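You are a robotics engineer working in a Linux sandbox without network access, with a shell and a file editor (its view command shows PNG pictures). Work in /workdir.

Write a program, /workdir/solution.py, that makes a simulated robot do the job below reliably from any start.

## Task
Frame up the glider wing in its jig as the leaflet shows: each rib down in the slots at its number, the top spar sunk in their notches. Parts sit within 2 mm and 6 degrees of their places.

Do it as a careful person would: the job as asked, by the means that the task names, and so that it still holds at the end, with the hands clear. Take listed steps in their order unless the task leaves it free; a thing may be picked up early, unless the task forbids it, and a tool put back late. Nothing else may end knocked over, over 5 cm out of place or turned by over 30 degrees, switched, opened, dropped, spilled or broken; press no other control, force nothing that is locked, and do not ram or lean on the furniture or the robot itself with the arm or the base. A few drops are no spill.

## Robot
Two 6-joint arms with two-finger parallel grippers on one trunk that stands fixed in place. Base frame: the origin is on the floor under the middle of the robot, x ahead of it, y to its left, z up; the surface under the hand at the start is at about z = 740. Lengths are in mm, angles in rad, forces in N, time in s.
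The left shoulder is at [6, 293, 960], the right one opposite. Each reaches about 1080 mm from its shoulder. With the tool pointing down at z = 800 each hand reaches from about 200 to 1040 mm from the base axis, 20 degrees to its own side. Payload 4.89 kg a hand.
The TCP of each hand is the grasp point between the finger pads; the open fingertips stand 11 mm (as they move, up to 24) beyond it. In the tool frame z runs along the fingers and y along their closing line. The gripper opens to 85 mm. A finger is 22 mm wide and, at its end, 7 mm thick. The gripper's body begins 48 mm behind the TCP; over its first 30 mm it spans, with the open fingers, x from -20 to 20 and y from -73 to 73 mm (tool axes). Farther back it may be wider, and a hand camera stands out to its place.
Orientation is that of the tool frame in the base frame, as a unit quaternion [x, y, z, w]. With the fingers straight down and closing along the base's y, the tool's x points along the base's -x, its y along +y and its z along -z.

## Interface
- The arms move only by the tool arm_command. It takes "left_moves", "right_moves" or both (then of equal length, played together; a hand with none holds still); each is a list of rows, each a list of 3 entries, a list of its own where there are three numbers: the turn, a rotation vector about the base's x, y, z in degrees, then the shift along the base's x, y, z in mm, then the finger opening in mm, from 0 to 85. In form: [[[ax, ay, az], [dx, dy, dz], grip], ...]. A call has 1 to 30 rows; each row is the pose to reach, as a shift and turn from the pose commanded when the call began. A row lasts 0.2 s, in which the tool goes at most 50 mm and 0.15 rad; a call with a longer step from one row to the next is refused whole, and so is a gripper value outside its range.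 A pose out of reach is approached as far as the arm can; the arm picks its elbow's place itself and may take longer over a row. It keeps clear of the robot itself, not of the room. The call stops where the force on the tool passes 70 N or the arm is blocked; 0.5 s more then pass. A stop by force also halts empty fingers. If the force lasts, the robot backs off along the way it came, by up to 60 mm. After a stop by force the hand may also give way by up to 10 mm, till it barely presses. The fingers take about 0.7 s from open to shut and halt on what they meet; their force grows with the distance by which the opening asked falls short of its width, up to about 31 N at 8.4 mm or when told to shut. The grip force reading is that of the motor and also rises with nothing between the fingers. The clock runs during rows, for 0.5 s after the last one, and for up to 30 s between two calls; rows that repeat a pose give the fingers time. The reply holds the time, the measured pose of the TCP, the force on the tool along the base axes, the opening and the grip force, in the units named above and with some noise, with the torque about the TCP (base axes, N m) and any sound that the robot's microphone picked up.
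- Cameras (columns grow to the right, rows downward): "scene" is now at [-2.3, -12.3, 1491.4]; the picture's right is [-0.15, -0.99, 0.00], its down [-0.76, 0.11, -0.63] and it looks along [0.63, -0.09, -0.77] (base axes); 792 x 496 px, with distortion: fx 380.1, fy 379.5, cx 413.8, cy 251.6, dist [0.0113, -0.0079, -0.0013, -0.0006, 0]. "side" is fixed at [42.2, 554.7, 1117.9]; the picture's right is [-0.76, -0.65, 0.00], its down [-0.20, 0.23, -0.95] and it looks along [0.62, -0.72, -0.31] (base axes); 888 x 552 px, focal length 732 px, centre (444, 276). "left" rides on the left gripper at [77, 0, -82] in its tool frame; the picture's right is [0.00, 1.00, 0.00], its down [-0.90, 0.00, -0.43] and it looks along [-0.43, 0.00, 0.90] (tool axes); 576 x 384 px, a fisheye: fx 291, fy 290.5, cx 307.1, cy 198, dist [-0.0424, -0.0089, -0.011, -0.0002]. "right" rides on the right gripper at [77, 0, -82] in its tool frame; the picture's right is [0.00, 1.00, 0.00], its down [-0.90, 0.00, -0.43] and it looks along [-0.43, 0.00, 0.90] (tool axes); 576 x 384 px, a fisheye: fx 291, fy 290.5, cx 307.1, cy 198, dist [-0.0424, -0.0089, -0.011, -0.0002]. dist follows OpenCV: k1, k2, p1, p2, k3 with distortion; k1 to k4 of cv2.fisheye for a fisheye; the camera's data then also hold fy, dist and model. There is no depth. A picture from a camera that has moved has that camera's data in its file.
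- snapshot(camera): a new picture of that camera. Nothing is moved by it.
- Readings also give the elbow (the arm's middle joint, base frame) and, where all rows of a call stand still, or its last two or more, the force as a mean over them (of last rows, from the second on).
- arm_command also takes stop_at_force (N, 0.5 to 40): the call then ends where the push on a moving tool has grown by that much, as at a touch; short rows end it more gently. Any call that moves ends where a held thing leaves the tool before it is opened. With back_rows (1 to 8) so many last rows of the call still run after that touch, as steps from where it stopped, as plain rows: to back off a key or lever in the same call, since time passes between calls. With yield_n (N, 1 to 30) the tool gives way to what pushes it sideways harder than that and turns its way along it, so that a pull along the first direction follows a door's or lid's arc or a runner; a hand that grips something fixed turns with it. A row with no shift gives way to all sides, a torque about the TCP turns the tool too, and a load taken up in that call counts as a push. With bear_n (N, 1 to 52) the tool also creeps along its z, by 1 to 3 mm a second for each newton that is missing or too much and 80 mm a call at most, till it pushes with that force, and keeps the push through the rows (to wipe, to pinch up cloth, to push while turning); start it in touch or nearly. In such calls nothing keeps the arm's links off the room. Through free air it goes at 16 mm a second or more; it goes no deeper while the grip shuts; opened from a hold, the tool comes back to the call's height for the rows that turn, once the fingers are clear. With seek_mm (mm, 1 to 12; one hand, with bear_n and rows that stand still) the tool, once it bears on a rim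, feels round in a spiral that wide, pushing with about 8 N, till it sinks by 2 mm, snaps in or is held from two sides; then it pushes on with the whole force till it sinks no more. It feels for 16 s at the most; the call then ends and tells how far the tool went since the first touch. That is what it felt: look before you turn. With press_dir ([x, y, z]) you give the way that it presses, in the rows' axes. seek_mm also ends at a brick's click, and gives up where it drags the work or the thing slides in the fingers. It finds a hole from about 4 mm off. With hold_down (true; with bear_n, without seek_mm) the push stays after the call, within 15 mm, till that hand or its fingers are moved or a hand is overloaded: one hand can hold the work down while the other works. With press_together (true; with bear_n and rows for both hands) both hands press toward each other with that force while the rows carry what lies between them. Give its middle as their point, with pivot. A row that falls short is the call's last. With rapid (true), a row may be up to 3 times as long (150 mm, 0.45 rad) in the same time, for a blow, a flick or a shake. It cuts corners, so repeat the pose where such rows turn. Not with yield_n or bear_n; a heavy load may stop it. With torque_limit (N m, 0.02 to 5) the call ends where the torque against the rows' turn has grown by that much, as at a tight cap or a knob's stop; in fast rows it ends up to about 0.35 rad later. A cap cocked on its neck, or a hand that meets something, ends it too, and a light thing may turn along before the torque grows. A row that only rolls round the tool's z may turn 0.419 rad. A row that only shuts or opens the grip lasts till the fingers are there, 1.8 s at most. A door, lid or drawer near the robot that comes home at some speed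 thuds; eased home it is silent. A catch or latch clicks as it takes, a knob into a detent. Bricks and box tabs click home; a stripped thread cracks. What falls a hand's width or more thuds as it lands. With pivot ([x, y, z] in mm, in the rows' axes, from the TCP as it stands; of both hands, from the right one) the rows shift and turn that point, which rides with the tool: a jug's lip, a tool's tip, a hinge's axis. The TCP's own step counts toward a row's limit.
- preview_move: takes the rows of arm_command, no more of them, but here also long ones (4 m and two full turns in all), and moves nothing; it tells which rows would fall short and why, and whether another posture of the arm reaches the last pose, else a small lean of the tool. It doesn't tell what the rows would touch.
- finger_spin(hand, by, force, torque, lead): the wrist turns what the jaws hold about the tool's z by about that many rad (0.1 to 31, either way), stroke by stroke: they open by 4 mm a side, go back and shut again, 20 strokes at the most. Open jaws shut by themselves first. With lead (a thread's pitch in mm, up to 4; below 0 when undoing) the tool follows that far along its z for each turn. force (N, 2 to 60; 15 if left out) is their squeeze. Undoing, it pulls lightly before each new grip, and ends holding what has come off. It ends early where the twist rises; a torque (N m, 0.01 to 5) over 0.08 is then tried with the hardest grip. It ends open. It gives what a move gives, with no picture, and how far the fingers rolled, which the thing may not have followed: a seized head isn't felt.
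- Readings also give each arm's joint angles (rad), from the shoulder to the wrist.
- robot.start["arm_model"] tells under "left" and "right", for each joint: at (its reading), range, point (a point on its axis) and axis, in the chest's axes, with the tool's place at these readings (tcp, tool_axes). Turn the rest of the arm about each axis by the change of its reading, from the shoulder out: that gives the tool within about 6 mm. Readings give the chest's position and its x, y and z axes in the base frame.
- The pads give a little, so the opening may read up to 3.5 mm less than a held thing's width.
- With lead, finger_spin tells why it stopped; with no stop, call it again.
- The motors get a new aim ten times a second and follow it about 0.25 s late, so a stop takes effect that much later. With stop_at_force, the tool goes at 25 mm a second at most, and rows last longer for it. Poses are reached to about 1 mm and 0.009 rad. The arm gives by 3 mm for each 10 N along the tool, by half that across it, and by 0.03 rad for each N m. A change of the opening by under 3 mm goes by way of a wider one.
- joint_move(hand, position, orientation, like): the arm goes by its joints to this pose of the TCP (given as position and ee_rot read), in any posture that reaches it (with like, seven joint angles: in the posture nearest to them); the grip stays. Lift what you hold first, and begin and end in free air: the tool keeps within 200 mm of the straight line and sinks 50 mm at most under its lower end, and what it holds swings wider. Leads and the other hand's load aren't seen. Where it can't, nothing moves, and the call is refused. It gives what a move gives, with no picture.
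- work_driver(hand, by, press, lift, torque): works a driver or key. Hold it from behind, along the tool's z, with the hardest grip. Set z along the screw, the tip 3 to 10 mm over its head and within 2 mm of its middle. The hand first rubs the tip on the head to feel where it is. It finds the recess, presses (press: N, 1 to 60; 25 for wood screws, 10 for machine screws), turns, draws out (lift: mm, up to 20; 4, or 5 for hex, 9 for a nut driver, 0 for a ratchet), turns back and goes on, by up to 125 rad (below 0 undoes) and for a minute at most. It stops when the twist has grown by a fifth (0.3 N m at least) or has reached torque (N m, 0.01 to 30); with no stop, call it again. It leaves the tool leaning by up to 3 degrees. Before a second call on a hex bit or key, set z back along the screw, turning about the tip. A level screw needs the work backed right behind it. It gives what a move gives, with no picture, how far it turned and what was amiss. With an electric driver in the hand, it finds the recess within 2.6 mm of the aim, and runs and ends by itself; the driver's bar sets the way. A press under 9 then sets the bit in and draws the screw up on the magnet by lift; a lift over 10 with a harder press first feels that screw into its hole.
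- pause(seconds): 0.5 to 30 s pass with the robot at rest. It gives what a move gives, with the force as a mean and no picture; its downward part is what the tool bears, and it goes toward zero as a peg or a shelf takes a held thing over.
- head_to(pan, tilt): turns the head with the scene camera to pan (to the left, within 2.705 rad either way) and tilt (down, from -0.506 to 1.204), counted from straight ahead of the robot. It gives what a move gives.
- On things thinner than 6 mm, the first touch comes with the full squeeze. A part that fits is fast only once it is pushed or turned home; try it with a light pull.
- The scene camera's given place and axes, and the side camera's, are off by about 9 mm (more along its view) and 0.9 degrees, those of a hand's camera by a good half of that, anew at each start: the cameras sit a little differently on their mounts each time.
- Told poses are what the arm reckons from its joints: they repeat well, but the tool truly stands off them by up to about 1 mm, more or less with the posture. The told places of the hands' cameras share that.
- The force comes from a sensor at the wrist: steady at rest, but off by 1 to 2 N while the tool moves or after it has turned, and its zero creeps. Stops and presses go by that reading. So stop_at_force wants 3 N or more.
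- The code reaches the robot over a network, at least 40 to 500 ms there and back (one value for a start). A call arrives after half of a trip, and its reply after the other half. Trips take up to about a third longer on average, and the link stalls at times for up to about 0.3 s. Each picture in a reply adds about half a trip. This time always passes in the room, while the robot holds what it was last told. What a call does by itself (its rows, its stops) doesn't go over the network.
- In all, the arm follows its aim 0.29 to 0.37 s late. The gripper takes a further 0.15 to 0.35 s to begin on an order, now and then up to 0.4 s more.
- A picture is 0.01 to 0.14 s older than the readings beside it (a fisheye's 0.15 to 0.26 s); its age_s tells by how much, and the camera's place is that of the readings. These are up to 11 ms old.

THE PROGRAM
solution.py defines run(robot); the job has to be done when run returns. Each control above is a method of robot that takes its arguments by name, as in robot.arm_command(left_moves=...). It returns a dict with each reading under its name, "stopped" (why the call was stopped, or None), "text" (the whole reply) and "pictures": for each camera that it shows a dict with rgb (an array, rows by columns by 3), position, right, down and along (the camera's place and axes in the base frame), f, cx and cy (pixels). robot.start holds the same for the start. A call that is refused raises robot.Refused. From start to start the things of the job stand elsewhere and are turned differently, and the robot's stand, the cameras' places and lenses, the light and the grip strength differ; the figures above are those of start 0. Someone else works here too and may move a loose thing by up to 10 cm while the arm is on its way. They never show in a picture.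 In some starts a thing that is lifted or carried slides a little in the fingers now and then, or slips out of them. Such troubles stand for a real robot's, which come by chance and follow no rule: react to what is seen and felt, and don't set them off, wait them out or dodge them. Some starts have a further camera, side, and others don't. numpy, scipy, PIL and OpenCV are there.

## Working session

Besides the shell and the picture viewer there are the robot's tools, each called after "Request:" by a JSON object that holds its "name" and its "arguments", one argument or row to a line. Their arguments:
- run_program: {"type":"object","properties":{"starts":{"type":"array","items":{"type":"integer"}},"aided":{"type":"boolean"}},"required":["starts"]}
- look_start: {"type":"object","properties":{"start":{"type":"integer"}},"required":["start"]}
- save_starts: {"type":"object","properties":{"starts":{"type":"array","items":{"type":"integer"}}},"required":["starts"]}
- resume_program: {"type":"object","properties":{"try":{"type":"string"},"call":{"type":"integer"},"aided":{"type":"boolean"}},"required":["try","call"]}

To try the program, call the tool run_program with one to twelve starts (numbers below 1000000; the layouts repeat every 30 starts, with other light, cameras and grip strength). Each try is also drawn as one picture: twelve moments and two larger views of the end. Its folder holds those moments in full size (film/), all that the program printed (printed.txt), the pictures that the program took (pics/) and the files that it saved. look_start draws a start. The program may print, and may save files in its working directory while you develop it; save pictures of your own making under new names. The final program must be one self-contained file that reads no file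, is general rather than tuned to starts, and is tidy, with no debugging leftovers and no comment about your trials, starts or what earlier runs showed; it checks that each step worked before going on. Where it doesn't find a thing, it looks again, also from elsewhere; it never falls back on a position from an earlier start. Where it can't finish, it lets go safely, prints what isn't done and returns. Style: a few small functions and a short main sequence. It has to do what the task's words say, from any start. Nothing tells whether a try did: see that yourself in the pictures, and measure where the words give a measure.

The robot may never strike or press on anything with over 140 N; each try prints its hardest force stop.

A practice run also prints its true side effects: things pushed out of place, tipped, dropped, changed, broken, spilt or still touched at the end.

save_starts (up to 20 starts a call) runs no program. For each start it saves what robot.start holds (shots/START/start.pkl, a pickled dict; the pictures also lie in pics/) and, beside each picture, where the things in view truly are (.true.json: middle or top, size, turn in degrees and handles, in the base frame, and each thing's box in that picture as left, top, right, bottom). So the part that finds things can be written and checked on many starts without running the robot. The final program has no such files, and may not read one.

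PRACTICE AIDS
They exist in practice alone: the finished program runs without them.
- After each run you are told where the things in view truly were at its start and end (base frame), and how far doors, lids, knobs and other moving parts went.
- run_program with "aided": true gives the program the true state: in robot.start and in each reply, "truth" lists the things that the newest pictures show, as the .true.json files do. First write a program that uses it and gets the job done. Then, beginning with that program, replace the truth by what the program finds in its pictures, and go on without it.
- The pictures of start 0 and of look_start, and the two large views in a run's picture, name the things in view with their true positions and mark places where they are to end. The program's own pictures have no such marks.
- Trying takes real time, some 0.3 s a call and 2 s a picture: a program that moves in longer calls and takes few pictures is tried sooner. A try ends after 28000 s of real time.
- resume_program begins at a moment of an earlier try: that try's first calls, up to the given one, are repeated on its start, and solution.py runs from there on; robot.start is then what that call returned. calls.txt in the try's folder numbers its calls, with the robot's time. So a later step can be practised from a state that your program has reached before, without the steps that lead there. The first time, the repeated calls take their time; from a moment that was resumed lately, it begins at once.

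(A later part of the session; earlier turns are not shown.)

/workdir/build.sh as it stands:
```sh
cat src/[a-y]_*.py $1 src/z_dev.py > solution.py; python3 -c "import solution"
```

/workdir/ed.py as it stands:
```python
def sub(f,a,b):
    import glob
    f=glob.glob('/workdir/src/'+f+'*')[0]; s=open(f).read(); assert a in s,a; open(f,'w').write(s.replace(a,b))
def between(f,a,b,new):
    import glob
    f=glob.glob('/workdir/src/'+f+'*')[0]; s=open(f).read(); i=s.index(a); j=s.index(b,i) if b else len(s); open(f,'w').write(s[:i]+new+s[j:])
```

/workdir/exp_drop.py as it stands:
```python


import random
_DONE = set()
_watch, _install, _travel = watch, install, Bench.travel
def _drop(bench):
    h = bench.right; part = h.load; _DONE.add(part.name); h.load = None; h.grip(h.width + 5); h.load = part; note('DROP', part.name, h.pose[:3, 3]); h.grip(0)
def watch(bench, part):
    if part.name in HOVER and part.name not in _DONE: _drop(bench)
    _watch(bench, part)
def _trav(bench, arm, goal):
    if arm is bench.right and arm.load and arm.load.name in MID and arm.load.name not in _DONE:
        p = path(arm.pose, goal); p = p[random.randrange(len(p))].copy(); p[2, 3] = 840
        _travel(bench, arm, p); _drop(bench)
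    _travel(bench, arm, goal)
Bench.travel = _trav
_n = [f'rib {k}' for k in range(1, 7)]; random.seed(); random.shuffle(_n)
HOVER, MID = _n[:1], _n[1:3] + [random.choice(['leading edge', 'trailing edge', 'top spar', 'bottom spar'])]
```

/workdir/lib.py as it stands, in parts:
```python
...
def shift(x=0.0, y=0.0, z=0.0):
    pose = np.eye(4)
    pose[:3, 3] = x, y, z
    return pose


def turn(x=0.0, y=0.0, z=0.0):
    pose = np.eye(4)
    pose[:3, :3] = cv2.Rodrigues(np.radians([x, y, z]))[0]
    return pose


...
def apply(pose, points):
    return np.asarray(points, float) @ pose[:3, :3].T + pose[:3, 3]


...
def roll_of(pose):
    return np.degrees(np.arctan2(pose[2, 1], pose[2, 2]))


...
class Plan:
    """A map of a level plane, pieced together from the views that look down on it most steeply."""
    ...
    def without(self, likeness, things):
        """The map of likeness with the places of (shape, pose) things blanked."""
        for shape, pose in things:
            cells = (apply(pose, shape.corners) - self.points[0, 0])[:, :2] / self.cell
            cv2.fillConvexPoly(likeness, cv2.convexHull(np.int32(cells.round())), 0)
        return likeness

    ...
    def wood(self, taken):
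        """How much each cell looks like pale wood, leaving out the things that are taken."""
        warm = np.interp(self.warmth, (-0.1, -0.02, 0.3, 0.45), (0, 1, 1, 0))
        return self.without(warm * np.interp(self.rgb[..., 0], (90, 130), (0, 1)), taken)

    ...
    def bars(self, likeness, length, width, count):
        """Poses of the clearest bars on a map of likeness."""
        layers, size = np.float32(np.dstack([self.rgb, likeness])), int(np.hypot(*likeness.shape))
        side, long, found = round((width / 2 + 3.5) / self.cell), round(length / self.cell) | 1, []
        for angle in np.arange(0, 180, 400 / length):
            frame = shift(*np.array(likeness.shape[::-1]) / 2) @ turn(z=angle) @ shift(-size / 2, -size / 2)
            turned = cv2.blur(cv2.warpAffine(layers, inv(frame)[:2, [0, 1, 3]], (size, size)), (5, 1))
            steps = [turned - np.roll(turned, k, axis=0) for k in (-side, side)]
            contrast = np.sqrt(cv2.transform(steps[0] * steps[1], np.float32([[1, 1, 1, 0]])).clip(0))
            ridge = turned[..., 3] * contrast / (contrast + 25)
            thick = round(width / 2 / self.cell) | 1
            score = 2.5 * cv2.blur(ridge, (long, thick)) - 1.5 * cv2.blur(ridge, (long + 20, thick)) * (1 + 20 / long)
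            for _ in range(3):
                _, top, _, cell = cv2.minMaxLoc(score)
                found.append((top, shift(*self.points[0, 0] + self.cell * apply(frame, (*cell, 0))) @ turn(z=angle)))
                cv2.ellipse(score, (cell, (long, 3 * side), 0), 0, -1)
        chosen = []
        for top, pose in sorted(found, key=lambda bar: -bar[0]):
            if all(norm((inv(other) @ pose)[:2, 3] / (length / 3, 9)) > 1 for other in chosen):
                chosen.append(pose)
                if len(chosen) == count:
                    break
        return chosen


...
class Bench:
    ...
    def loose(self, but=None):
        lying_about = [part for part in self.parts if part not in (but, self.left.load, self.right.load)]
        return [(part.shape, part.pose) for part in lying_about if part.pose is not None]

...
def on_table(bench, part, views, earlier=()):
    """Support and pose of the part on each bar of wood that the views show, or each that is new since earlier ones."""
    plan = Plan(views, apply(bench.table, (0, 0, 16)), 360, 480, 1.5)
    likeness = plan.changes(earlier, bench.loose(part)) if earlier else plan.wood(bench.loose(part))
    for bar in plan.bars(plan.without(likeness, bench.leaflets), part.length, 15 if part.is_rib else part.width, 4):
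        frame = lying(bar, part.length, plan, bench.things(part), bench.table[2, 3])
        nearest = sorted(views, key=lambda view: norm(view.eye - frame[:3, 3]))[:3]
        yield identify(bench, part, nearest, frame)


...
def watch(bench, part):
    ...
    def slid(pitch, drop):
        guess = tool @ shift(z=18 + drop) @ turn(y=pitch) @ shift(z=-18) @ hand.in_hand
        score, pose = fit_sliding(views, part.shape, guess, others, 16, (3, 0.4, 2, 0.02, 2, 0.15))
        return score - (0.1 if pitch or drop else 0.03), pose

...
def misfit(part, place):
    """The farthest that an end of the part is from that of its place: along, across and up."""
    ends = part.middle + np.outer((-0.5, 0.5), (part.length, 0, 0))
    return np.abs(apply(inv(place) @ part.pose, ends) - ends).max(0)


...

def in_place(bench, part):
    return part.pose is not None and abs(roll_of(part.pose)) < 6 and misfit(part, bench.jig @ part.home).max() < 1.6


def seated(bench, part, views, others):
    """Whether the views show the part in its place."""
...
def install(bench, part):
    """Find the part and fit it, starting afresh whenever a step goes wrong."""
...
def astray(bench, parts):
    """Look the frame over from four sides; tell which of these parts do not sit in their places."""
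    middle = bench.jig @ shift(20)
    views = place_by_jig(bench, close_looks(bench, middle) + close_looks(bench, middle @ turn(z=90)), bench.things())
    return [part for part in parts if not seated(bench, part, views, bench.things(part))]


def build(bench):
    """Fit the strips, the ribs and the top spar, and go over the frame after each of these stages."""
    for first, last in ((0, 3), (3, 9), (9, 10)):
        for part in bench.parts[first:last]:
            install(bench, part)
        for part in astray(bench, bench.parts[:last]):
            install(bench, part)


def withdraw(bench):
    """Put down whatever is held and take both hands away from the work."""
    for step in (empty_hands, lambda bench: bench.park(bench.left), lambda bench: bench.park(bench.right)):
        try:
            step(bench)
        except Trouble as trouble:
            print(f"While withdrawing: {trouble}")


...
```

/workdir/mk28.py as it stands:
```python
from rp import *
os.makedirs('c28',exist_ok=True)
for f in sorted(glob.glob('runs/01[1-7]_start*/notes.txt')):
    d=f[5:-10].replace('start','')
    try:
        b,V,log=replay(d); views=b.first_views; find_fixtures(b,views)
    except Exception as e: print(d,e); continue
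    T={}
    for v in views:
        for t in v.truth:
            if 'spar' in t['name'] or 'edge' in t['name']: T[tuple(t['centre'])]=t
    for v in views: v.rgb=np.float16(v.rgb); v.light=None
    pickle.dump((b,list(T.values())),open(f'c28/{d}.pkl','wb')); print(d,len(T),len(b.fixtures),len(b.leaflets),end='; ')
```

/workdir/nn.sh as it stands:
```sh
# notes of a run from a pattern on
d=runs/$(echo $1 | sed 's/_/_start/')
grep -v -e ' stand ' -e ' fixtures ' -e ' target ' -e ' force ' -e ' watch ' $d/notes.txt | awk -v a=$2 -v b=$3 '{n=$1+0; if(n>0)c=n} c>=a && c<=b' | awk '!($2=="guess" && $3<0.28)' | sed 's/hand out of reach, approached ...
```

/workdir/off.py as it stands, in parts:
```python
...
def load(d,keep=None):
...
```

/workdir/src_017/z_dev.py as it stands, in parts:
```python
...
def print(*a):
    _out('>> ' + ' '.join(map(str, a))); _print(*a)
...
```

```bash
cd /workdir && export OMP_NUM_THREADS=1 && sed -i 's/    pickle.dump((b,/    b.robot=None\n    for a in b.arms: a.robot=a.readings=None\n    pickle.dump((b,/' mk28.py && python3 mk28.py; cat > t28.py <<'E'
from rp import *
for f in sorted(glob.glob('c28/*.pkl'))[int(sys.argv[1])::2]:
    b,T=pickle.load(open(f,'rb')); views=b.first_views
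    for v in views: v.rgb=np.float32(v.rgb)
    plan=Plan(views, apply(b.table, (0, 0, 16)), 360, 480, 1.5); le,bo,te,*_,top=b.parts; out=[]
    def P(t,part): return shift(*t['centre'])@turn(z=t['yaw']-(10 if part is te else 0))@shift(*-part.middle)
    for part,key in ((bo,'spar'),(te,'trail'),(le,'lead')):
        B=plan.bars(plan.without(plan.wood(b.loose(part)),b.leaflets),part.length,part.width,12); TT=[t for t in T if key in t['name']]
        for t,q in zip(TT,(part,top)):
            q.pose=P(t,part); e=[inv(q.pose)@bar for bar in B]
            out.append(next((k for k,x in enumerate(e) if abs(x[0,3])<60 and abs(x[1,3])<6 and abs(x[1,0])<0.05),99))
    print(f[4:-4],out,end='; ',flush=True)
E
time (python3 t28.py 0; python3 t28.py 1); cat o0
```

```text
011_4 not enough values to unpack (expected 2, got 0)
012_21 4 3 1; 012_22 4 3 1; 012_27 4 3 1; 012_8 4 3 1; 013_60 4 3 1; 013_61 4 3 1; 013_62 4 3 1; 013_65 4 3 1; 013_66 4 3 1; 013_72 4 3 1; 013_73 4 3 1; 013_74 4 3 1; 013_77 4 3 1; 013_82 4 3 1; 013_86 4 3 1; 013_89 4 3 1; 014_61 4 3 1; 014_63 4 3 1; 014_64 4 2 1; 014_66 4 3 1; 014_69 4 3 1; 014_70 4 3 1; 014_74 4 3 1; 014_89 4 3 1; 016_69 not enough values to unpack (expected 2, got 0)
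017_21 4 3 1; 017_27 4 3 1; 017_67 4 3 1; 017_68 4 3 1; 017_69 4 3 1; 017_72 4 3 1; 017_74 4 3 1; 017_77 4 3 1; 017_86 4 3 1; 017_89 4 3 1; 012_21 [1, 0, 0, 0]; 012_27 [1, 0, 0, 0]; 013_60 [1, 0, 0, 0]; 013_62 [0, 1, 1, 0]; 013_66 [1, 0, 1, 0]; 013_73 [1, 0, 0, 0]; 013_77 [0, 1, 0, 0]; 013_86 [1, 0, 0, 1]; 014_61 [1, 0, 1, 0]; 014_64 [1, 0, 1, 0]; 014_69 [99, 0, 99, 99]; 014_74 [1, 0, 0, 0]; 017_21 [1, 0, 0, 0]; 017_67 [0, 1, 1, 0]; 017_69 [1, 0, 1, 0]; 017_74 [1, 0, 0, 0]; 017_86 [1, 0, 0, 1]; 012_22 [0, 1, 0, 0]; 012_8 [1, 0, 0, 0]; 013_61 [1, 0, 1, 0]; 013_65 [1, 0, 1, 0]; 013_72 [1, 0, 0, 99]; 013_74 [1, 0, 0, 0]; 013_82 [0, 1, 0, 0]; 013_89 [0, 1, 0, 0]; 014_63 [1, 0, 1, 0]; 014_66 [1, 0, 1, 0]; 014_70 [1, 0, 1, 0]; 014_89 [0, 1, 0, 0]; 017_27 [1, 0, 0, 0]; 017_68 [0, 1, 0, 0]; 017_72 [1, 0, 0, 99]; 017_77 [0, 3, 1, 4]; 017_89 [0, 1, 0, 0]; 86_267 rib 6 t 90 | T0.68(r-87) f0.12@606,-18 n0.12@619,-300 f0.14@541,168 | f0.31@546,180 f0.28@702,180 f0.28@536,-348 f0.27@711,-349 19
61_103 bottom spar t 33 | T0.82(r45) f0.11@644,-28 f0.25@662,-248 f0.01@563,-171 | T0.82(r45) f-0.19@587,-89 f-0.15@715,7 f0.26@676,93 12
61_237 rib 2 t 90 | T0.84(r93) f0.18@597,-337 n0.22@616,-379 f0.24@593,111 | T0.84(r93) f0.30@655,-283 f0.23@705,0 f0.27@756,111 23
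61_264 rib 2 t 90 | T0.73(r92) n0.08@597,-320 n0.21@594,-321 n0.19@585,-340 | f0.25@648,-287 f0.31@700,2 f0.12@673,1 f0.29@754,103 26
61_373 rib 4 t 0 | f0.28@594,165 f0.22@757,126 f0.24@597,104 f0.18@754,-388 | f0.22@763,-244 f0.28@697,2 f0.22@653,-280 f0.32@801,-382 20
61_425 rib 5 t 8 | T0.75(r1) f0.24@705,-218 f0.29@592,128 n0.31@633,-215 | f0.28@763,-240 f0.22@648,-281 f0.26@594,137 f0.13@723,1 24
61_479 rib 6 t 95 | T0.87(r-92) n0.24@670,-305 n0.15@660,-348 f0.31@591,139 | f0.29@763,135 f0.37@594,142 f0.30@587,-398 f0.22@765,-236 20
63_103 bottom spar t 90 | T0.81(r0) f0.21@559,78 n0.27@631,-10 f-0.05@570,143 | T0.81(r0) f-0.00@607,-449 f-0.07@539,-71 f-0.03@852,395 14
63_182 rib 1 t 1 | T0.77(r-0) f0.45@543,156 f0.44@705,158 f0.09@638,145 | f0.28@705,170 f0.41@543,153 f0.22@785,-298 f0.14@613,159 28
63_284 rib 4 t 90 | T0.83(r-92) f0.32@616,-323 f0.13@623,-319 n0.20@617,-274 | f0.26@710,-170 f0.23@785,-295 f0.33@546,136 T0.83(r-92) 27
63_366 rib 5 t 0 | T0.58(r-0) f0.08@593,145 f0.15@660,145 f0.20@651,-177 | f0.18@712,-174 f0.25@704,125 f0.19@544,125 f0.30@587,156 24
64_66 leading edge t 110 | n0.32@555,-92 f0.20@546,55 f0.16@548,69 f0.20@560,-241 | f0.17@795,-248 f0.15@804,-130 f0.19@713,-84 f0.16@792,-139 75
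66_66 leading edge t 131 | T0.66(r135) T0.39(r-44) n0.13@541,-53 f0.13@517,-5 | f0.16@647,-450 f0.15@544,-89 f0.13@703,44 f0.22@708,-82 86
real	3m59.881s
user	4m6.147s
sys	0m2.206s
```

```bash
cd /workdir && export OMP_NUM_THREADS=1 && python3 - <<'E'
from ed import *
sub('c_see','''            steps = [turned - np.roll(turned, k, axis=0) for k in (-side, side)]
            contrast = np.sqrt(cv2.transform(steps[0] * steps[1], np.float32([[1, 1, 1, 0]])).clip(0))
''','''            up, down = (turned - np.roll(turned, k, axis=0) for k in (-side, side))
            both, *each = (cv2.transform(square, np.float32([[1, 1, 1, 0]])) for square in (up * down, up ** 2, down ** 2))
            contrast = both.clip(0) / np.sqrt(np.maximum(*each) + 1)
''')
sub('c_see','(contrast + 25)','(contrast + 18)')
sub('c_see','score = 2.5 * cv2.blur(ridge, (long, thick)) - 1.5 * cv2.blur(ridge, (long + 20, thick)) * (1 + 20 / long)',
 'score = 2.5 * cv2.blur(ridge, (long, thick)) - 1.5 * cv2.blur(ridge, (longer, thick)) * longer / long')
sub('c_see','thick = round(width / 2 / self.cell) | 1','thick, longer = round(width / 2 / self.cell) | 1, round(1.25 * long) | 1')
E
sed -i 's/abs(x\[1,3\])<6 and abs(x\[1,0\])<0.05/abs(x[1,3])<8 and abs(x[1,0])<0.07/' t28.py
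time (python3 t28.py 0; python3 t28.py 1); echo; tail -n +14 o0
```

```text
012_21 [1, 0, 0, 0]; 012_27 [1, 0, 0, 0]; 013_60 [1, 0, 0, 0]; 013_62 [0, 1, 1, 0]; 013_66 [1, 0, 1, 0]; 013_73 [1, 0, 0, 0]; 013_77 [0, 1, 0, 0]; 013_86 [1, 0, 0, 3]; 014_61 [1, 0, 1, 0]; 014_64 [1, 0, 1, 0]; 014_69 [99, 0, 99, 99]; 014_74 [1, 0, 0, 0]; 017_21 [1, 0, 0, 0]; 017_67 [1, 0, 1, 0]; 017_69 [1, 0, 1, 0]; 017_74 [1, 0, 0, 0]; 017_86 [1, 0, 0, 4]; 012_22 [1, 0, 0, 0]; 012_8 [0, 1, 0, 0]; 013_61 [1, 0, 1, 0]; 013_65 [1, 0, 1, 0]; 013_72 [1, 0, 0, 0]; 013_74 [1, 0, 0, 0]; 013_82 [0, 1, 0, 0]; 013_89 [0, 1, 0, 0]; 014_63 [1, 0, 1, 0]; 014_66 [1, 0, 1, 0]; 014_70 [1, 0, 1, 0]; 014_89 [0, 1, 0, 0]; 017_27 [1, 0, 0, 0]; 017_68 [0, 1, 0, 0]; 017_72 [1, 0, 0, 0]; 017_77 [0, 1, 0, 1]; 017_89 [0, 1, 0, 0]; 
70_232 rib 3 t 0 | T0.55(r0) n0.21@635,-66 n0.23@582,-68 n0.17@645,-67 | f0.34@820,-186 f0.10@610,-233 f0.23@652,51 f0.22@711,-201 28
70_263 rib 4 t 0 | T0.75(r0) f0.30@709,208 f0.33@544,215 n0.20@594,-279 | f0.23@711,-195 f0.16@642,49 f0.19@608,-231 f0.29@829,-212 24
70_94 bottom spar t 1 | T0.57(r0) f0.20@593,-4 f0.23@586,-224 f0.23@594,-235 | T0.58(r-0) f0.38@820,-127 f0.31@812,27 f0.14@534,-102 15
74_167 rib 2 t 90 | n0.28@624,-19 f0.13@712,-114 n0.23@623,-5 f0.15@576,-16 | f0.11@651,52 f0.09@597,-231 f0.31@705,182 f0.19@641,157 30
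74_234 rib 3 t 0 | T0.84(r0) f0.09@717,-120 n0.20@690,-365 f0.18@714,-108 | f0.26@708,213 f0.11@592,-231 f0.27@805,-187 f0.23@712,-184 23
89_203 rib 3 t 105 | T0.66(r103) n0.01@671,-250 n0.12@707,-251 n-0.01@670,-274 | f0.36@812,-196 f0.25@541,169 T0.66(r103) f0.34@705,166 21
89_302 rib 4 t 0 | T0.56(r-0) n0.09@651,-118 n0.18@573,-116 f0.18@658,-124 | f0.29@704,176 f0.20@547,132 f0.31@814,-190 f0.15@649,158 22
89_372 rib 5 t 90 | n0.24@594,-219 T0.45(r87) f0.18@603,-118 n0.19@622,-211 | f0.22@704,179 f0.18@710,-195 f0.14@542,148 f0.25@548,178 24
89_492 top spar t 90 | T0.80(r-0) f0.10@533,34 f0.44@743,-26 f0.04@779,-86 | f0.31@820,-138 f0.26@822,15 f0.13@604,-449 f0.10@789,-243 13
real	4m48.007s
user	4m55.910s
sys	0m4.863s
```

```bash
cd /workdir && python3 - <<'E'
from ed import *
sub('e_bench','15 if part.is_rib else part.width, 4):','15 if part.is_rib else part.width, 7):')
sub('f_work','guess, others, 16, (3, 0.4','guess, others, 36, (3, 0.4')
sub('f_work','''def in_place(bench, part):
    return part.pose is not None and abs(roll_of(part.pose)) < 6 and misfit(part, bench.jig @ part.home).max() < 1.6
''','''def in_place(bench, part):
    """Only the top spar is free to slide lengthwise once it is down; stops hold the other parts."""
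    limits = (1.6 if part is bench.parts[-1] else 3.5, 1.6, 1.6)
    return part.pose is not None and abs(roll_of(part.pose)) < 6 and (misfit(part, bench.jig @ part.home) < limits).all()
''')
between('f_work','def build','def withdraw','''def build(bench):
    """Fit the strips, the ribs and the top spar; go over each of these stages before the next one covers it."""
    for stage in (bench.parts[:3], bench.parts[3:-1], bench.parts[-1:]):
        for part in stage:
            install(bench, part)
        for part in astray(bench, stage):
            install(bench, part)


''')
E
sh build.sh exp_drop.py
```

```text
(no output)
```

Request:
{"name": "run_program", "arguments": {
  "starts": [91,93,94,96,99,100,104,119],
  "aided": true
}}

```text
start 91: the program ran to its end; ended at 1043 s after 472 calls; force stops 0; side effects: none; picture: runs/018_start91/film.png
truly, at the start (base frame, mm): leading edge strip middle [688.0, 46.0, 759.0], turned 177.0 degrees; spruce spar middle [676.0, 93.0, 755.0], turned 0.0 degrees; spruce spar middle [676.0, 121.0, 755.0], turned 0.0 degrees; trailing edge strip middle [676.0, 156.0, 756.0], turned 10.0 degrees; wing rib middle [692.0, -402.0, 755.0], turned 0.0 degrees; wing rib middle [596.0, -402.0, 755.0], turned 0.0 degrees; wing rib middle [756.0, -402.0, 755.0], turned 0.0 degrees; wing rib middle [628.0, -402.0, 755.0], turned 0.0 degrees; wing rib middle [724.0, -402.0, 755.0], turned 0.0 degrees; wing rib middle [660.0, -402.0, 755.0], turned 0.0 degrees; green receiver card middle [706.0, 274.0, 766.0], turned -90.0 degrees; red receiver card middle [706.0, 308.0, 766.0], turned -90.0 degrees; timer battery middle [606.0, 345.0, 752.0], turned -86.0 degrees; blue receiver card middle [706.0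, 342.0, 766.0], turned -90.0 degrees; yellow receiver card middle [706.0, 376.0, 766.0], turned -90.0 degrees; timer antenna middle [551.0, 435.0, 776.0], turned 90.0 degrees
truly, at the end (base frame, mm): leading edge strip middle [606.0, -140.0, 767.0], turned -90.0 degrees; spruce spar middle [644.0, -139.0, 778.0], turned -90.0 degrees; spruce spar middle [644.0, -139.0, 763.0], turned 90.0 degrees; trailing edge strip middle [720.0, -140.0, 764.0], turned -90.0 degrees; wing rib middle [673.0, -15.0, 771.0], turned -90.0 degrees; wing rib middle [668.0, -65.0, 771.0], turned -90.0 degrees; wing rib middle [664.0, -115.0, 771.0], turned -90.0 degrees; wing rib middle [659.0, -165.0, 771.0], turned -90.0 degrees; wing rib middle [655.0, -215.0, 771.0], turned -90.0 degrees; wing rib middle [650.0, -265.0, 771.0], turned -90.0 degrees; timer antenna middle [551.0, 435.0, 776.0], turned 90.0 degrees; thumb nut middle [551.0, 525.0, 746.0], turned 90.0 degrees; timer battery middle [606.0, 345.0, 752.0], turned -86.0 degrees; lap timer base middle [666.0, 530.0, 779.0], turned -90.0 degrees; yellow receiver card middle [706.0, 376.0, 766.0], turned -90.0 degrees; blue receiver card middle [706.0, 342.0, 766.0], turned -90.0 degrees
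bottom spar: it slipped out of the fingers
rib 1: it slipped out of the fingers
rib 3: it slipped out of the fingers
rib 3: it slipped out of the fingers
rib 4: it slipped out of the fingers
rib 5: it slipped out of the fingers
cpu 263 calls 473 pics 200

start 93: the program ran to its end; ended at 1074 s after 708 calls; force stops 0; side effects: none; picture: runs/018_start93/film.png
truly, at the start (base frame, mm): leading edge strip middle [626.0, 109.0, 759.0], turned 0.0 degrees; spruce spar middle [626.0, 143.0, 755.0], turned 0.0 degrees; spruce spar middle [626.0, 171.0, 755.0], turned 0.0 degrees; trailing edge strip middle [626.0, 206.0, 756.0], turned 10.0 degrees; wing rib middle [642.0, -352.0, 755.0], turned 0.0 degrees; wing rib middle [546.0, -352.0, 755.0], turned 0.0 degrees; wing rib middle [706.0, -352.0, 755.0], turned 0.0 degrees; wing rib middle [578.0, -352.0, 755.0], turned 0.0 degrees; wing rib middle [674.0, -352.0, 755.0], turned 0.0 degrees; wing rib middle [610.0, -352.0, 755.0], turned 0.0 degrees; green receiver card middle [656.0, 324.0, 766.0], turned -90.0 degrees; red receiver card middle [656.0, 358.0, 766.0], turned -90.0 degrees; blue receiver card middle [656.0, 392.0, 766.0], turned -90.0 degrees; timer battery middle [556.0, 395.0, 752.0], turned -86.0 degrees; wing leaflet middle [873.0, -170.0, 873.0], turned -92.0 degrees; yellow receiver card middle [656.0, 426.0, 766.0], turned -90.0 degrees
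truly, at the end (base frame, mm): leading edge strip middle [556.0, -90.0, 767.0], turned -90.0 degrees; spruce spar middle [626.0, 142.0, 755.0], turned 0.0 degrees; spruce spar middle [594.0, -91.0, 763.0], turned -90.0 degrees; trailing edge strip middle [669.0, -92.0, 765.0], turned 70.0 degrees; wing rib middle [642.0, -352.0, 755.0], turned 0.0 degrees; wing rib middle [546.0, -352.0, 755.0], turned 0.0 degrees; wing rib middle [706.0, -352.0, 755.0], turned 0.0 degrees; wing rib middle [578.0, -352.0, 755.0], turned 0.0 degrees; wing rib middle [674.0, -352.0, 755.0], turned 0.0 degrees; wing rib middle [610.0, -352.0, 755.0], turned 0.0 degrees; timer antenna middle [501.0, 485.0, 776.0], turned 90.0 degrees; timer battery middle [556.0, 395.0, 752.0], turned -86.0 degrees; thumb nut middle [501.0, 575.0, 746.0], turned 90.0 degrees; yellow receiver card middle [656.0, 426.0, 766.0], turned -90.0 degrees; blue receiver card middle [656.0, 392.0, 766.0], turned -90.0 degrees; red receiver card middle [656.0, 358.0, 766.0], turned -90.0 degrees
trailing edge: it slipped out of the fingers
Stopped: the trailing edge could not be fitted. Not in place: trailing edge, rib 1, rib 2, rib 3, rib 4, rib 5, rib 6, top spar.
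cpu 279 calls 709 pics 379

start 94: the program ran to its end; ended at 1119 s after 713 calls; force stops 0; side effects: none; picture: runs/018_start94/film.png
truly, at the start (base frame, mm): leading edge strip middle [626.0, 109.0, 759.0], turned 0.0 degrees; spruce spar middle [626.0, 143.0, 755.0], turned 0.0 degrees; spruce spar middle [626.0, 171.0, 755.0], turned 0.0 degrees; trailing edge strip middle [626.0, 206.0, 756.0], turned 10.0 degrees; wing rib middle [642.0, -352.0, 755.0], turned 0.0 degrees; wing rib middle [546.0, -352.0, 755.0], turned 0.0 degrees; wing rib middle [706.0, -352.0, 755.0], turned 0.0 degrees; wing rib middle [578.0, -352.0, 755.0], turned 0.0 degrees; wing rib middle [674.0, -352.0, 755.0], turned 0.0 degrees; wing rib middle [610.0, -352.0, 755.0], turned 0.0 degrees; green receiver card middle [656.0, 324.0, 766.0], turned -90.0 degrees; red receiver card middle [656.0, 358.0, 766.0], turned -90.0 degrees; blue receiver card middle [656.0, 392.0, 766.0], turned -90.0 degrees; timer battery middle [556.0, 395.0, 752.0], turned -86.0 degrees
truly, at the end (base frame, mm): leading edge strip middle [557.0, -90.0, 767.0], turned -90.0 degrees; spruce spar middle [626.0, 143.0, 755.0], turned 0.0 degrees; spruce spar middle [594.0, -90.0, 763.0], turned -90.0 degrees; trailing edge strip middle [669.0, -93.0, 764.0], turned 70.0 degrees; wing rib middle [642.0, -352.0, 755.0], turned 0.0 degrees; wing rib middle [546.0, -352.0, 755.0], turned 0.0 degrees; wing rib middle [706.0, -352.0, 755.0], turned 0.0 degrees; wing rib middle [578.0, -352.0, 755.0], turned 0.0 degrees; wing rib middle [674.0, -352.0, 755.0], turned 0.0 degrees; wing rib middle [610.0, -352.0, 755.0], turned 0.0 degrees; timer antenna middle [501.0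, 485.0, 776.0], turned 90.0 degrees; timer battery middle [556.0, 395.0, 752.0], turned -86.0 degrees; thumb nut middle [501.0, 575.0, 746.0], turned 90.0 degrees; yellow receiver card middle [656.0, 426.0, 766.0], turned -90.0 degrees; blue receiver card middle [656.0, 392.0, 766.0], turned -90.0 degrees; red receiver card middle [656.0, 358.0, 766.0], turned -90.0 degrees
trailing edge: it slipped out of the fingers
Stopped: the trailing edge could not be fitted. Not in place: trailing edge, rib 1, rib 2, rib 3, rib 4, rib 5, rib 6, top spar.
cpu 317 calls 714 pics 377

start 96: the program ran to its end; ended at 1024 s after 475 calls; force stops 0; side effects: none; picture: runs/018_start96/film.png
truly, at the start (base frame, mm): leading edge strip middle [626.0, 109.0, 759.0], turned 0.0 degrees; spruce spar middle [626.0, 143.0, 755.0], turned 0.0 degrees; spruce spar middle [626.0, 171.0, 755.0], turned 0.0 degrees; trailing edge strip middle [626.0, 206.0, 756.0], turned 10.0 degrees; wing rib middle [642.0, -352.0, 755.0], turned 0.0 degrees; wing rib middle [546.0, -352.0, 755.0], turned 0.0 degrees; wing rib middle [706.0, -352.0, 755.0], turned 0.0 degrees; wing rib middle [578.0, -352.0, 755.0], turned 0.0 degrees; wing rib middle [674.0, -352.0, 755.0], turned 0.0 degrees; wing rib middle [610.0, -352.0, 755.0], turned 0.0 degrees; green receiver card middle [656.0, 324.0, 766.0], turned -90.0 degrees; red receiver card middle [656.0, 358.0, 766.0], turned -90.0 degrees; blue receiver card middle [656.0, 392.0, 766.0], turned -90.0 degrees; timer battery middle [556.0, 395.0, 752.0], turned -86.0 degrees; wing leaflet middle [872.0, -214.0, 873.0], turned -95.0 degrees; yellow receiver card middle [656.0, 426.0, 766.0], turned -90.0 degrees
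truly, at the end (base frame, mm): leading edge strip middle [556.0, -90.0, 767.0], turned -90.0 degrees; spruce spar middle [594.0, -90.0, 778.0], turned -90.0 degrees; spruce spar middle [594.0, -91.0, 763.0], turned 90.0 degrees; trailing edge strip middle [670.0, -90.0, 764.0], turned -90.0 degrees; wing rib middle [624.0, 35.0, 771.0], turned -90.0 degrees; wing rib middle [619.0, -15.0, 771.0], turned -90.0 degrees; wing rib middle [614.0, -65.0, 771.0], turned -90.0 degrees; wing rib middle [609.0, -116.0, 771.0], turned -90.0 degrees; wing rib middle [605.0, -165.0, 771.0], turned -90.0 degrees; wing rib middle [600.0, -215.0, 771.0], turned -90.0 degrees; timer antenna middle [501.0, 485.0, 776.0], turned 90.0 degrees; timer battery middle [556.0, 395.0, 752.0], turned -86.0 degrees; thumb nut middle [501.0, 575.0, 746.0], turned 90.0 degrees; yellow receiver card middle [656.0, 426.0, 766.0], turned -90.0 degrees; blue receiver card middle [656.0, 392.0, 766.0], turned -90.0 degrees; red receiver card middle [656.0, 358.0, 766.0], turned -90.0 degrees
bottom spar: it slipped out of the fingers
bottom spar: it slipped out of the fingers
rib 1: it slipped out of the fingers
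rib 3: it slipped out of the fingers
rib 5: it slipped out of the fingers
cpu 293 calls 476 pics 195

start 99: the program ran to its end; ended at 910 s after 311 calls; force stops 1, the hardest at 70 N; side effects: none; picture: runs/018_start99/film.png
truly, at the start (base frame, mm): leading edge strip middle [626.0, 109.0, 759.0], turned 0.0 degrees; spruce spar middle [626.0, 143.0, 755.0], turned 0.0 degrees; spruce spar middle [626.0, 171.0, 755.0], turned 0.0 degrees; trailing edge strip middle [626.0, 206.0, 756.0], turned 10.0 degrees; wing rib middle [642.0, -352.0, 755.0], turned 0.0 degrees; wing rib middle [546.0, -352.0, 755.0], turned 0.0 degrees; wing rib middle [706.0, -352.0, 755.0], turned 0.0 degrees; wing rib middle [578.0, -352.0, 755.0], turned 0.0 degrees; wing rib middle [674.0, -352.0, 755.0], turned 0.0 degrees; wing rib middle [610.0, -352.0, 755.0], turned 0.0 degrees; wing leaflet middle [833.0, -184.0, 873.0], turned -89.0 degrees; green receiver card middle [656.0, 324.0, 766.0], turned -90.0 degrees; red receiver card middle [656.0, 358.0, 766.0], turned -90.0 degrees
truly, at the end (base frame, mm): leading edge strip middle [556.0, -90.0, 767.0], turned -90.0 degrees; spruce spar middle [626.0, 143.0, 755.0], turned 0.0 degrees; spruce spar middle [594.0, -90.0, 763.0], turned -90.0 degrees; trailing edge strip middle [669.0, -90.0, 764.0], turned -90.0 degrees; wing rib middle [623.0, -154.0, 768.0], turned 180.0 degrees; wing rib middle [546.0, -352.0, 755.0], turned 0.0 degrees; wing rib middle [706.0, -352.0, 755.0], turned 0.0 degrees; wing rib middle [578.0, -352.0, 755.0], turned 0.0 degrees; wing rib middle [674.0, -352.0, 755.0], turned 0.0 degrees; wing rib middle [610.0, -352.0, 755.0], turned 0.0 degrees; timer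 antenna middle [501.0, 485.0, 776.0], turned 90.0 degrees; timer battery middle [556.0, 395.0, 752.0], turned -86.0 degrees; thumb nut middle [501.0, 575.0, 746.0], turned 90.0 degrees; yellow receiver card middle [656.0, 426.0, 766.0], turned -90.0 degrees; blue receiver card middle [656.0, 392.0, 766.0], turned -90.0 degrees; red receiver card middle [656.0, 358.0, 766.0], turned -90.0 degrees
leading edge: the right arm was stopped on its way
rib 1: it slipped out of the fingers
rib 1: it is not to be seen
Stopped: the rib 1 could not be fitted. Not in place: rib 1, rib 2, rib 3, rib 4, rib 5, rib 6, top spar.
cpu 526 calls 312 pics 141

start 100: the program ran to its end; ended at 1199 s after 523 calls; force stops 0; side effects: none; picture: runs/018_start100/film.png
truly, at the start (base frame, mm): leading edge strip middle [626.0, 109.0, 759.0], turned 0.0 degrees; spruce spar middle [628.0, 137.0, 755.0], turned 1.0 degrees; spruce spar middle [626.0, 171.0, 755.0], turned 0.0 degrees; trailing edge strip middle [626.0, 206.0, 756.0], turned 10.0 degrees; wing rib middle [642.0, -352.0, 755.0], turned 0.0 degrees; wing rib middle [546.0, -352.0, 755.0], turned 0.0 degrees; wing rib middle [706.0, -352.0, 755.0], turned 0.0 degrees; wing rib middle [578.0, -352.0, 755.0], turned 0.0 degrees; wing rib middle [674.0, -352.0, 755.0], turned 0.0 degrees; wing rib middle [610.0, -352.0, 755.0], turned 0.0 degrees; green receiver card middle [656.0, 324.0, 766.0], turned -90.0 degrees; red receiver card middle [656.0, 358.0, 766.0], turned -90.0 degrees; blue receiver card middle [656.0, 392.0, 766.0], turned -90.0 degrees; yellow receiver card middle [656.0, 426.0, 766.0], turned -90.0 degrees; wing leaflet middle [910.0, -48.0, 873.0], turned -88.0 degrees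; timer battery middle [556.0, 395.0, 752.0], turned -86.0 degrees
truly, at the end (base frame, mm): leading edge strip middle [556.0, -90.0, 767.0], turned -90.0 degrees; spruce spar middle [594.0, -90.0, 778.0], turned 90.0 degrees; spruce spar middle [594.0, -90.0, 763.0], turned -90.0 degrees; trailing edge strip middle [670.0, -90.0, 764.0], turned -90.0 degrees; wing rib middle [622.0, 35.0, 771.0], turned -90.0 degrees; wing rib middle [618.0, -15.0, 771.0], turned -90.0 degrees; wing rib middle [614.0, -65.0, 771.0], turned -90.0 degrees; wing rib middle [609.0, -115.0, 771.0], turned -90.0 degrees; wing rib middle [605.0, -165.0, 771.0], turned -90.0 degrees; wing rib middle [601.0, -215.0, 771.0], turned -90.0 degrees; timer antenna middle [501.0, 485.0, 776.0], turned 90.0 degrees; timer battery middle [556.0, 395.0, 752.0], turned -86.0 degrees; thumb nut middle [501.0, 575.0, 746.0], turned 90.0 degrees; yellow receiver card middle [656.0, 426.0, 766.0], turned -90.0 degrees; blue receiver card middle [656.0, 392.0, 766.0], turned -90.0 degrees; red receiver card middle [656.0, 358.0, 766.0], turned -90.0 degrees
rib 2: it slipped out of the fingers
rib 5: it slipped out of the fingers
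rib 6: it slipped out of the fingers
top spar: it slipped out of the fingers
cpu 384 calls 524 pics 228

start 104: the program ran to its end; ended at 1044 s after 422 calls; force stops 0; side effects: none; picture: runs/018_start104/film.png
truly, at the start (base frame, mm): leading edge strip middle [733.0, -46.0, 757.0], turned -107.0 degrees; spruce spar middle [624.0, 124.0, 755.0], turned -4.0 degrees; spruce spar middle [626.0, 171.0, 755.0], turned 0.0 degrees; trailing edge strip middle [626.0, 206.0, 756.0], turned 10.0 degrees; wing rib middle [642.0, -352.0, 755.0], turned 0.0 degrees; wing rib middle [546.0, -352.0, 755.0], turned 0.0 degrees; wing rib middle [706.0, -352.0, 755.0], turned 0.0 degrees; wing rib middle [578.0, -352.0, 755.0], turned 0.0 degrees; wing rib middle [674.0, -352.0, 755.0], turned 0.0 degrees; wing rib middle [610.0, -352.0, 755.0], turned 0.0 degrees; wing leaflet middle [894.0, -54.0, 873.0], turned -90.0 degrees; green receiver card middle [656.0, 324.0, 766.0], turned -90.0 degrees; red receiver card middle [656.0, 358.0, 766.0], turned -90.0 degrees; blue receiver card middle [656.0, 392.0, 766.0], turned -90.0 degrees; timer battery middle [556.0, 395.0, 752.0], turned -86.0 degrees; yellow receiver card middle [656.0, 426.0, 766.0], turned -90.0 degrees
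truly, at the end (base frame, mm): leading edge strip middle [556.0, -90.0, 767.0], turned -90.0 degrees; spruce spar middle [594.0, -90.0, 778.0], turned 90.0 degrees; spruce spar middle [594.0, -90.0, 763.0], turned -90.0 degrees; trailing edge strip middle [670.0, -90.0, 764.0], turned -90.0 degrees; wing rib middle [624.0, 35.0, 771.0], turned -90.0 degrees; wing rib middle [619.0, -15.0, 771.0], turned -90.0 degrees; wing rib middle [614.0, -65.0, 771.0], turned -90.0 degrees; wing rib middle [610.0, -115.0, 771.0], turned -90.0 degrees; wing rib middle [605.0, -165.0, 771.0], turned -90.0 degrees; wing rib middle [600.0, -215.0, 771.0], turned -90.0 degrees; timer antenna middle [501.0, 485.0, 776.0], turned 90.0 degrees; timer battery middle [556.0, 395.0, 752.0], turned -86.0 degrees; thumb nut middle [501.0, 575.0, 746.0], turned 90.0 degrees; yellow receiver card middle [656.0, 426.0, 766.0], turned -90.0 degrees; blue receiver card middle [656.0, 392.0, 766.0], turned -90.0 degrees; red receiver card middle [656.0, 358.0, 766.0], turned -90.0 degrees
trailing edge: it slipped out of the fingers
rib 1: it slipped out of the fingers
rib 2: it slipped out of the fingers
rib 4: it slipped out of the fingers
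cpu 273 calls 423 pics 178

start 119: the program ran to its end; ended at 1072 s after 476 calls; force stops 0; side effects: none; picture: runs/018_start119/film.png
truly, at the start (base frame, mm): leading edge strip middle [770.0, -103.0, 747.0], turned -88.0 degrees; spruce spar middle [644.0, 106.0, 751.0], turned 15.0 degrees; spruce spar middle [625.0, 169.0, 755.0], turned -2.0 degrees; trailing edge strip middle [626.0, 206.0, 756.0], turned 10.0 degrees; wing rib middle [642.0, -352.0, 755.0], turned 0.0 degrees; wing rib middle [546.0, -352.0, 755.0], turned 0.0 degrees; wing rib middle [706.0, -352.0, 755.0], turned 0.0 degrees; wing rib middle [578.0, -352.0, 755.0], turned 0.0 degrees; wing rib middle [674.0, -352.0, 755.0], turned 0.0 degrees; wing rib middle [610.0, -352.0, 755.0], turned 0.0 degrees; green receiver card middle [656.0, 324.0, 766.0], turned -90.0 degrees; red receiver card middle [656.0, 358.0, 766.0], turned -90.0 degrees; wing leaflet middle [917.0, -65.0, 873.0], turned -91.0 degrees
truly, at the end (base frame, mm): leading edge strip middle [556.0, -90.0, 767.0], turned -90.0 degrees; spruce spar middle [594.0, -90.0, 763.0], turned 90.0 degrees; spruce spar middle [625.0, 169.0, 755.0], turned -2.0 degrees; trailing edge strip middle [670.0, -89.0, 764.0], turned -90.0 degrees; wing rib middle [622.0, 35.0, 771.0], turned -90.0 degrees; wing rib middle [618.0, -15.0, 771.0], turned -89.0 degrees; wing rib middle [613.0, -65.0, 771.0], turned -90.0 degrees; wing rib middle [609.0, -115.0, 771.0], turned -89.0 degrees; wing rib middle [605.0, -165.0, 771.0], turned -90.0 degrees; wing rib middle [441.0, -117.0, 741.0], turned -157.0 degrees; timer antenna middle [501.0, 485.0, 776.0], turned 90.0 degrees; timer battery middle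 [556.0, 395.0, 752.0], turned -86.0 degrees; thumb nut middle [501.0, 575.0, 746.0], turned 90.0 degrees; yellow receiver card middle [656.0, 426.0, 766.0], turned -90.0 degrees; blue receiver card middle [656.0, 392.0, 766.0], turned -90.0 degrees; red receiver card middle [656.0, 358.0, 766.0], turned -90.0 degrees
bottom spar: it slipped out of the fingers
rib 1: it slipped out of the fingers
rib 4: it slipped out of the fingers
rib 6: it slipped out of the fingers
rib 6: the left arm was stopped on its way
rib 6: it slipped out of the fingers
rib 6: it is not to be seen
Stopped: the rib 6 could not be fitted. Not in place: rib 6, top spar.
cpu 342 calls 477 pics 202
```

```bash
cd /workdir && sh nn.sh 018_93 95 260 | cut -c1-150 | head -32; echo; sh nn.sh 018_94 95 200 | cut -c1-150 | head -14; echo; cut -c1-250 runs/018_start99/notes.txt | awk '{n=$1+0; if(n>0)c=n} c>=42 && c<=70' | head -14;  sh nn.sh 018_99 150 400 | cut -c1-120 | head -40
```

```text
95 confirm trailing edge 0.50 @[625.7 206.7 757.1] h-0 r1 err[-0.3 0.7 1.1] y10 t0
112 confirm trailing edge 0.17 @[709.1 129.9 765.7] h88 r165 err[83.1 -76.1 9.7] y10 t0
112 guess 0.79 @[626.0 206.5 757.4] h-0 r1 err[-0.0 0.5 1.4] y10 t0
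112 guess 0.34 @[588.2 -454.3 743.5] h-0 r-0 err[-37.8 -660.3 -12.5] y10 t0
116 confirm trailing edge 0.76 @[625.5 206.2 758.1] h-0 r1 err[-0.5 0.2 2.1] y10 t0
118 pick right 0.76 grip [0.0 -0.0 20.2 0.0 -0.0 0.0] 19.78 32 @[625.5 206.7 758.1] h-0 r1 err[-0.5 0.7 2.1] y10 t0
121 width 19.70 [0.2 -0.7 0.2 0.4 -0.3 -0.0]
124 DROP trailing edge [635.7 138.0 840.0]
>> trailing edge: it slipped out of the fingers
137 guess 0.69 @[643.5 140.7 763.8] h159 r-0 err[1.5 -1.3 4.8] y-31 t165
141 confirm trailing edge 0.66 @[643.1 140.6 763.8] h159 r-1 err[1.1 -1.4 4.8] y-31 t165
143 pick right 0.67 grip [0.0 -0.0 20.2 0.0 -0.0 180.0] 19.78 32 @[643.3 141.1 763.8] h159 r-1 err[1.3 -0.9 4.8] y-31 t165
146 width 20.80 [0.4 -0.0 -1.2 0.0 0.0 -0.3]
  [155] stopped in row 6 (right hand): touch
  [167] stopped in row 5 (right hand): touch
  [182] stopped in row 6 (right hand): touch
194 seated 0.60 [0.2 0.9 2.6 0.0 -1.0 0.1] [0.1 1.1 5.1] @[669.8 -89.6 768.0] h-100 r0 err[0.8 3.4 4.0] y70 t168
199 confirm trailing edge 0.63 @[670.2 -89.7 767.6] h-100 r0 err[1.2 3.3 3.6] y70 t168
202 pick right 0.41 grip [0.0 -0.0 20.2 0.0 -0.0 0.0] 19.78 32 @[670.0 -89.7 767.6] h-100 r0 err[1.0 3.3 3.6] y70 t168
205 width 20.00 [0.1 0.0 -0.1 -0.1 0.0 0.1]
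  [214] stopped in row 5 (right hand): touch
  [220] stopped in row 6 (right hand): touch
  [226] stopped in row 5 (right hand): touch
  [232] stopped in row 5 (right hand): touch
238 seated 0.60 [-0.4 0.8 4.8 -0.2 -0.7 0.3] [0.5 1.4 6.4] @[669.8 -89.1 770.1] h-100 r-0 err[-0.2 2.9 5.1] y70 t162
244 confirm trailing edge 0.59 @[671.0 -89.2 769.2] h-100 r-1 err[1.0 2.8 4.2] y70 t162
247 pick right 0.49 grip [0.0 -0.0 20.2 0.0 -0.0 0.0] 19.78 32 @[670.5 -89.1 769.2] h-100 r-1 err[0.5 2.9 4.2] y70 t162
250 width 20.80 [-0.0 0.1 -0.6 -0.2 -0.1 -0.2]
  [280] stopped in row 5 (right hand): touch
  [301] stopped in row 5 (right hand): touch
  [307] stopped in row 6 (right hand): touch

96 seated 0.68 [-0.5 0.4 0.1 -0.0 -0.1 -0.0] [0.5 0.5 0.3] @[594.3 -89.9 764.3] h-90 r-0 err[0.3 0.1 1.3] y-90 t0
101 confirm trailing edge 0.53 @[625.8 205.6 757.0] h-0 r1 err[-0.2 -0.4 1.0] y10 t0
113 guess 0.28 @[710.9 139.7 765.1] h88 r165 err[84.9 -66.3 9.1] y10 t0
118 confirm trailing edge 0.25 @[708.5 126.0 767.8] h88 r165 err[82.5 -80.0 11.8] y10 t0
120 pick right 0.69 grip [0.0 -0.0 20.2 0.0 -0.0 0.0] 19.78 32 @[625.8 205.8 757.0] h-0 r1 err[-0.2 -0.2 1.0] y10 t0
123 width 19.60 [-0.1 0.1 -0.4 0.1 -0.1 0.1]
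126 DROP trailing edge [659.0 -22.1 839.9]
>> trailing edge: it slipped out of the fingers
139 guess 0.48 @[632.7 -30.7 765.4] h102 r-0 err[-0.3 -3.7 4.4] y-87 t165
144 confirm trailing edge 0.51 @[632.3 -30.1 764.5] h102 r-0 err[-0.7 -3.1 3.5] y-87 t165
144 guess 0.44 @[631.6 -28.5 766.2] h-78 r165 err[-1.4 -1.5 5.2] y-87 t165
144 guess 0.35 @[803.8 -119.4 747.8] h86 r-0 err[170.8 -92.4 -13.2] y-87 t165
148 confirm trailing edge 0.49 @[632.4 -30.3 764.9] h102 r0 err[-0.6 -3.3 3.9] y-87 t165
  [151] right : row 9 (row 9: the arm is stretched; short by 9.0 mm and 0.087 rad)

45 confirm leading edge 0.52 @[625.8 109.8 760.7] h0 r-1 err[-0.2 0.8 1.7] y0 t0
57 stand 0.86 0.10 0.09 0.86
57 stand 0.16 0.11 0.11
57 fixtures 0.35 [31.4 -261.3 -9.3 0.1] [-160.1 494.0 -20.0 -0.1] [32.8 199.1 -7.4 -0.1]
57 guess 0.16 @[768.5 -5.2 753.7] h79 r-0 err[142.5 -114.2 -5.3] y0 t0
57 guess 0.12 @[758.3 12.5 757.8] h75 r50 err[132.3 -96.5 -1.2] y0 t0
57 guess 0.09 @[795.5 160.4 751.0] h-108 r0 err[169.5 51.4 -8.0] y0 t0
57 guess 0.05 @[503.7 -187.4 753.0] h-89 r-140 err[-122.3 -296.4 -6.0] y0 t0
57 guess 0.02 @[491.4 -69.7 752.1] h85 r0 err[-134.6 -178.7 -6.9] y0 t0
57 guess -0.04 @[483.1 -7.3 747.0] h97 r-90 err[-142.9 -116.3 -12.0] y0 t0
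57 guess -0.06 @[777.4 118.8 749.8] h-98 r105 err[151.4 9.8 -9.2] y0 t0
57 guess 0.48 @[626.0 110.4 761.2] h0 r-0 err[-0.0 1.4 2.2] y0 t0
57 guess 0.26 @[852.8 -101.4 750.6] h91 r-45 err[226.8 -210.4 -8.4] y0 t0
57 guess 0.24 @[543.8 -91.6 762.6] h-89 r-140 err[-82.2 -200.6 3.6] y0 t0
152 confirm bottom spar 0.75 @[625.0 172.4 757.7] h0 r24 err[-1.0 1.4 2.7] y0 t0
154 pick right 0.64 grip [0.0 0.0 21.9 0.0 -0.0 0.0] 6.00 18 @[625.0 172.3 757.6] h0 r24 err[-1.0 1.3 2.6] y0 t0
157 width 6.00 [-0.2 0.4 0.2 -0.1 -0.1 -0.1]
172 seated 0.67 [-0.1 0.2 -0.0 -0.1 -0.1 0.0] [0.1 0.3 0.3] @[594.2 -89.2 763.8] h-90 r-0 err[0.2 0.8 0.8] y-90 t0
177 confirm trailing edge 0.75 @[626.1 206.8 757.0] h0 r2 err[0.1 0.8 1.0] y10 t0
179 pick right 0.75 grip [0.0 -0.0 20.2 0.0 -0.0 0.0] 19.78 32 @[626.1 206.8 757.0] h0 r2 err[0.1 0.8 1.0] y10 t0
182 width 19.50 [0.1 -0.2 -0.5 0.4 0.2 0.2]
197 seated 0.70 [0.0 -0.2 0.2 0.0 -0.1 0.1] [0.0 0.4 0.4] @[669.2 -89.0 764.7] h-100 r0 err[0.2 1.0 0.7] y-90 t0
206 inspected 0.72 [-0.1 -0.0 0.3 -0.0 0.1 0.2] [0.1 0.4 0.5] @[556.5 -89.3 768.4] h-90 r-0 err[0.5 0.7 1.4] y-90 t0
206 inspected 0.77 [-0.3 0.3 0.1 -0.1 -0.0 0.1] [0.3 0.6 0.2] @[594.3 -89.1 763.9] h-90 r-0 err[0.3 0.9 0.9] y-90 t0
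206 inspected 0.70 [-0.0 -0.2 0.2 0.1 -0.0 0.1] [0.0 0.4 0.3] @[669.2 -89.0 764.7] h-100 r0 err[0.2 1.0 0.7] y-90 t0
210 confirm rib 1 0.79 @[642.1 -351.5 754.7] h90 r-0 err[0.1 0.5 -0.3] y0 t0
212 pick right 0.65 grip [28.6 0.0 32.8 0.0 -0.0 0.0] 3.00 15 @[641.9 -351.5 754.7] h90 r-0 err[-0.1 0.5 -0.3] y0 t0
215 width 2.70 [0.2 -0.1 -0.8 -0.5 0.1 0.2]
219 DROP rib 1 [632.0 -157.8 839.4]
>> rib 1: it slipped out of the fingers
233 guess 0.41 @[848.4 -116.2 753.8] h-90 r35 err[225.4 37.8 -14.2] y180 t91
233 guess 0.40 @[852.2 -57.2 750.4] h89 r-35 err[229.2 96.8 -17.6] y180 t91
233 guess 0.36 @[546.6 -349.2 755.7] h90 r0 err[-76.4 -195.2 -12.3] y180 t91
233 guess 0.31 @[952.6 -426.1 756.0] h171 r1 err[329.6 -272.1 -12.0] y180 t91
233 guess 0.30 @[861.6 -348.8 758.4] h-103 r41 err[238.6 -194.8 -9.6] y180 t91
233 guess 0.29 @[926.8 -421.2 751.7] h-1 r1 err[303.8 -267.2 -16.3] y180 t91
233 guess 0.28 @[846.5 -413.9 751.1] h160 r-4 err[223.5 -259.9 -16.9] y180 t91
238 confirm rib 1 0.23 @[851.3 -114.6 754.9] h-90 r26 err[228.3 39.4 -13.1] y180 t91
242 confirm rib 1 0.26 @[851.5 -69.2 755.0] h90 r-26 err[228.5 84.8 -13.0] y180 t91
246 confirm rib 1 0.29 @[545.9 -347.1 754.0] h90 r-1 err[-77.1 -193.1 -14.0] y180 t91
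246 guess 0.50 @[848.3 -247.2 754.1] h-91 r34 err[225.3 -93.2 -13.9] y180 t91
246 guess 0.36 @[546.6 -349.2 755.7] h90 r0 err[-76.4 -195.2 -12.3] y180 t91
246 guess 0.34 @[859.0 -351.5 753.2] h-95 r0 err[236.0 -197.5 -14.8] y180 t91
250 confirm rib 1 0.28 @[851.0 -229.9 755.4] h-90 r27 err[228.0 -75.9 -12.6] y180 t91
254 confirm rib 1 0.29 @[546.3 -347.0 754.4] h90 r0 err[-76.7 -193.0 -13.6] y180 t91
258 confirm rib 1 0.24 @[860.1 -350.9 752.0] h-96 r1 err[237.1 -196.9 -16.0] y180 t91
271 guess 0.46 @[851.2 -346.5 749.0] h-88 r45 err[228.2 -192.5 -19.0] y180 t91
271 guess 0.46 @[847.9 -62.6 752.1] h88 r-45 err[224.9 91.4 -15.9] y180 t91
271 guess 0.40 @[546.3 -346.9 755.4] h90 r-0 err[-76.7 -192.9 -12.6] y180 t91
271 guess 0.28 @[858.8 -359.2 751.6] h88 r2 err[235.8 -205.2 -16.4] y180 t91
276 confirm rib 1 0.20 @[852.4 -316.9 751.3] h90 r-19 err[229.4 -162.9 -16.7] y180 t91
280 confirm rib 1 0.27 @[848.7 -63.5 757.7] h-93 r16 err[225.7 90.5 -10.3] y180 t91
284 confirm rib 1 0.22 @[546.0 -355.8 755.2] h90 r-0 err[-77.0 -201.8 -12.8] y180 t91
297 guess 0.51 @[546.7 -347.0 755.6] h90 r0 err[-76.3 -193.0 -12.4] y180 t91
```

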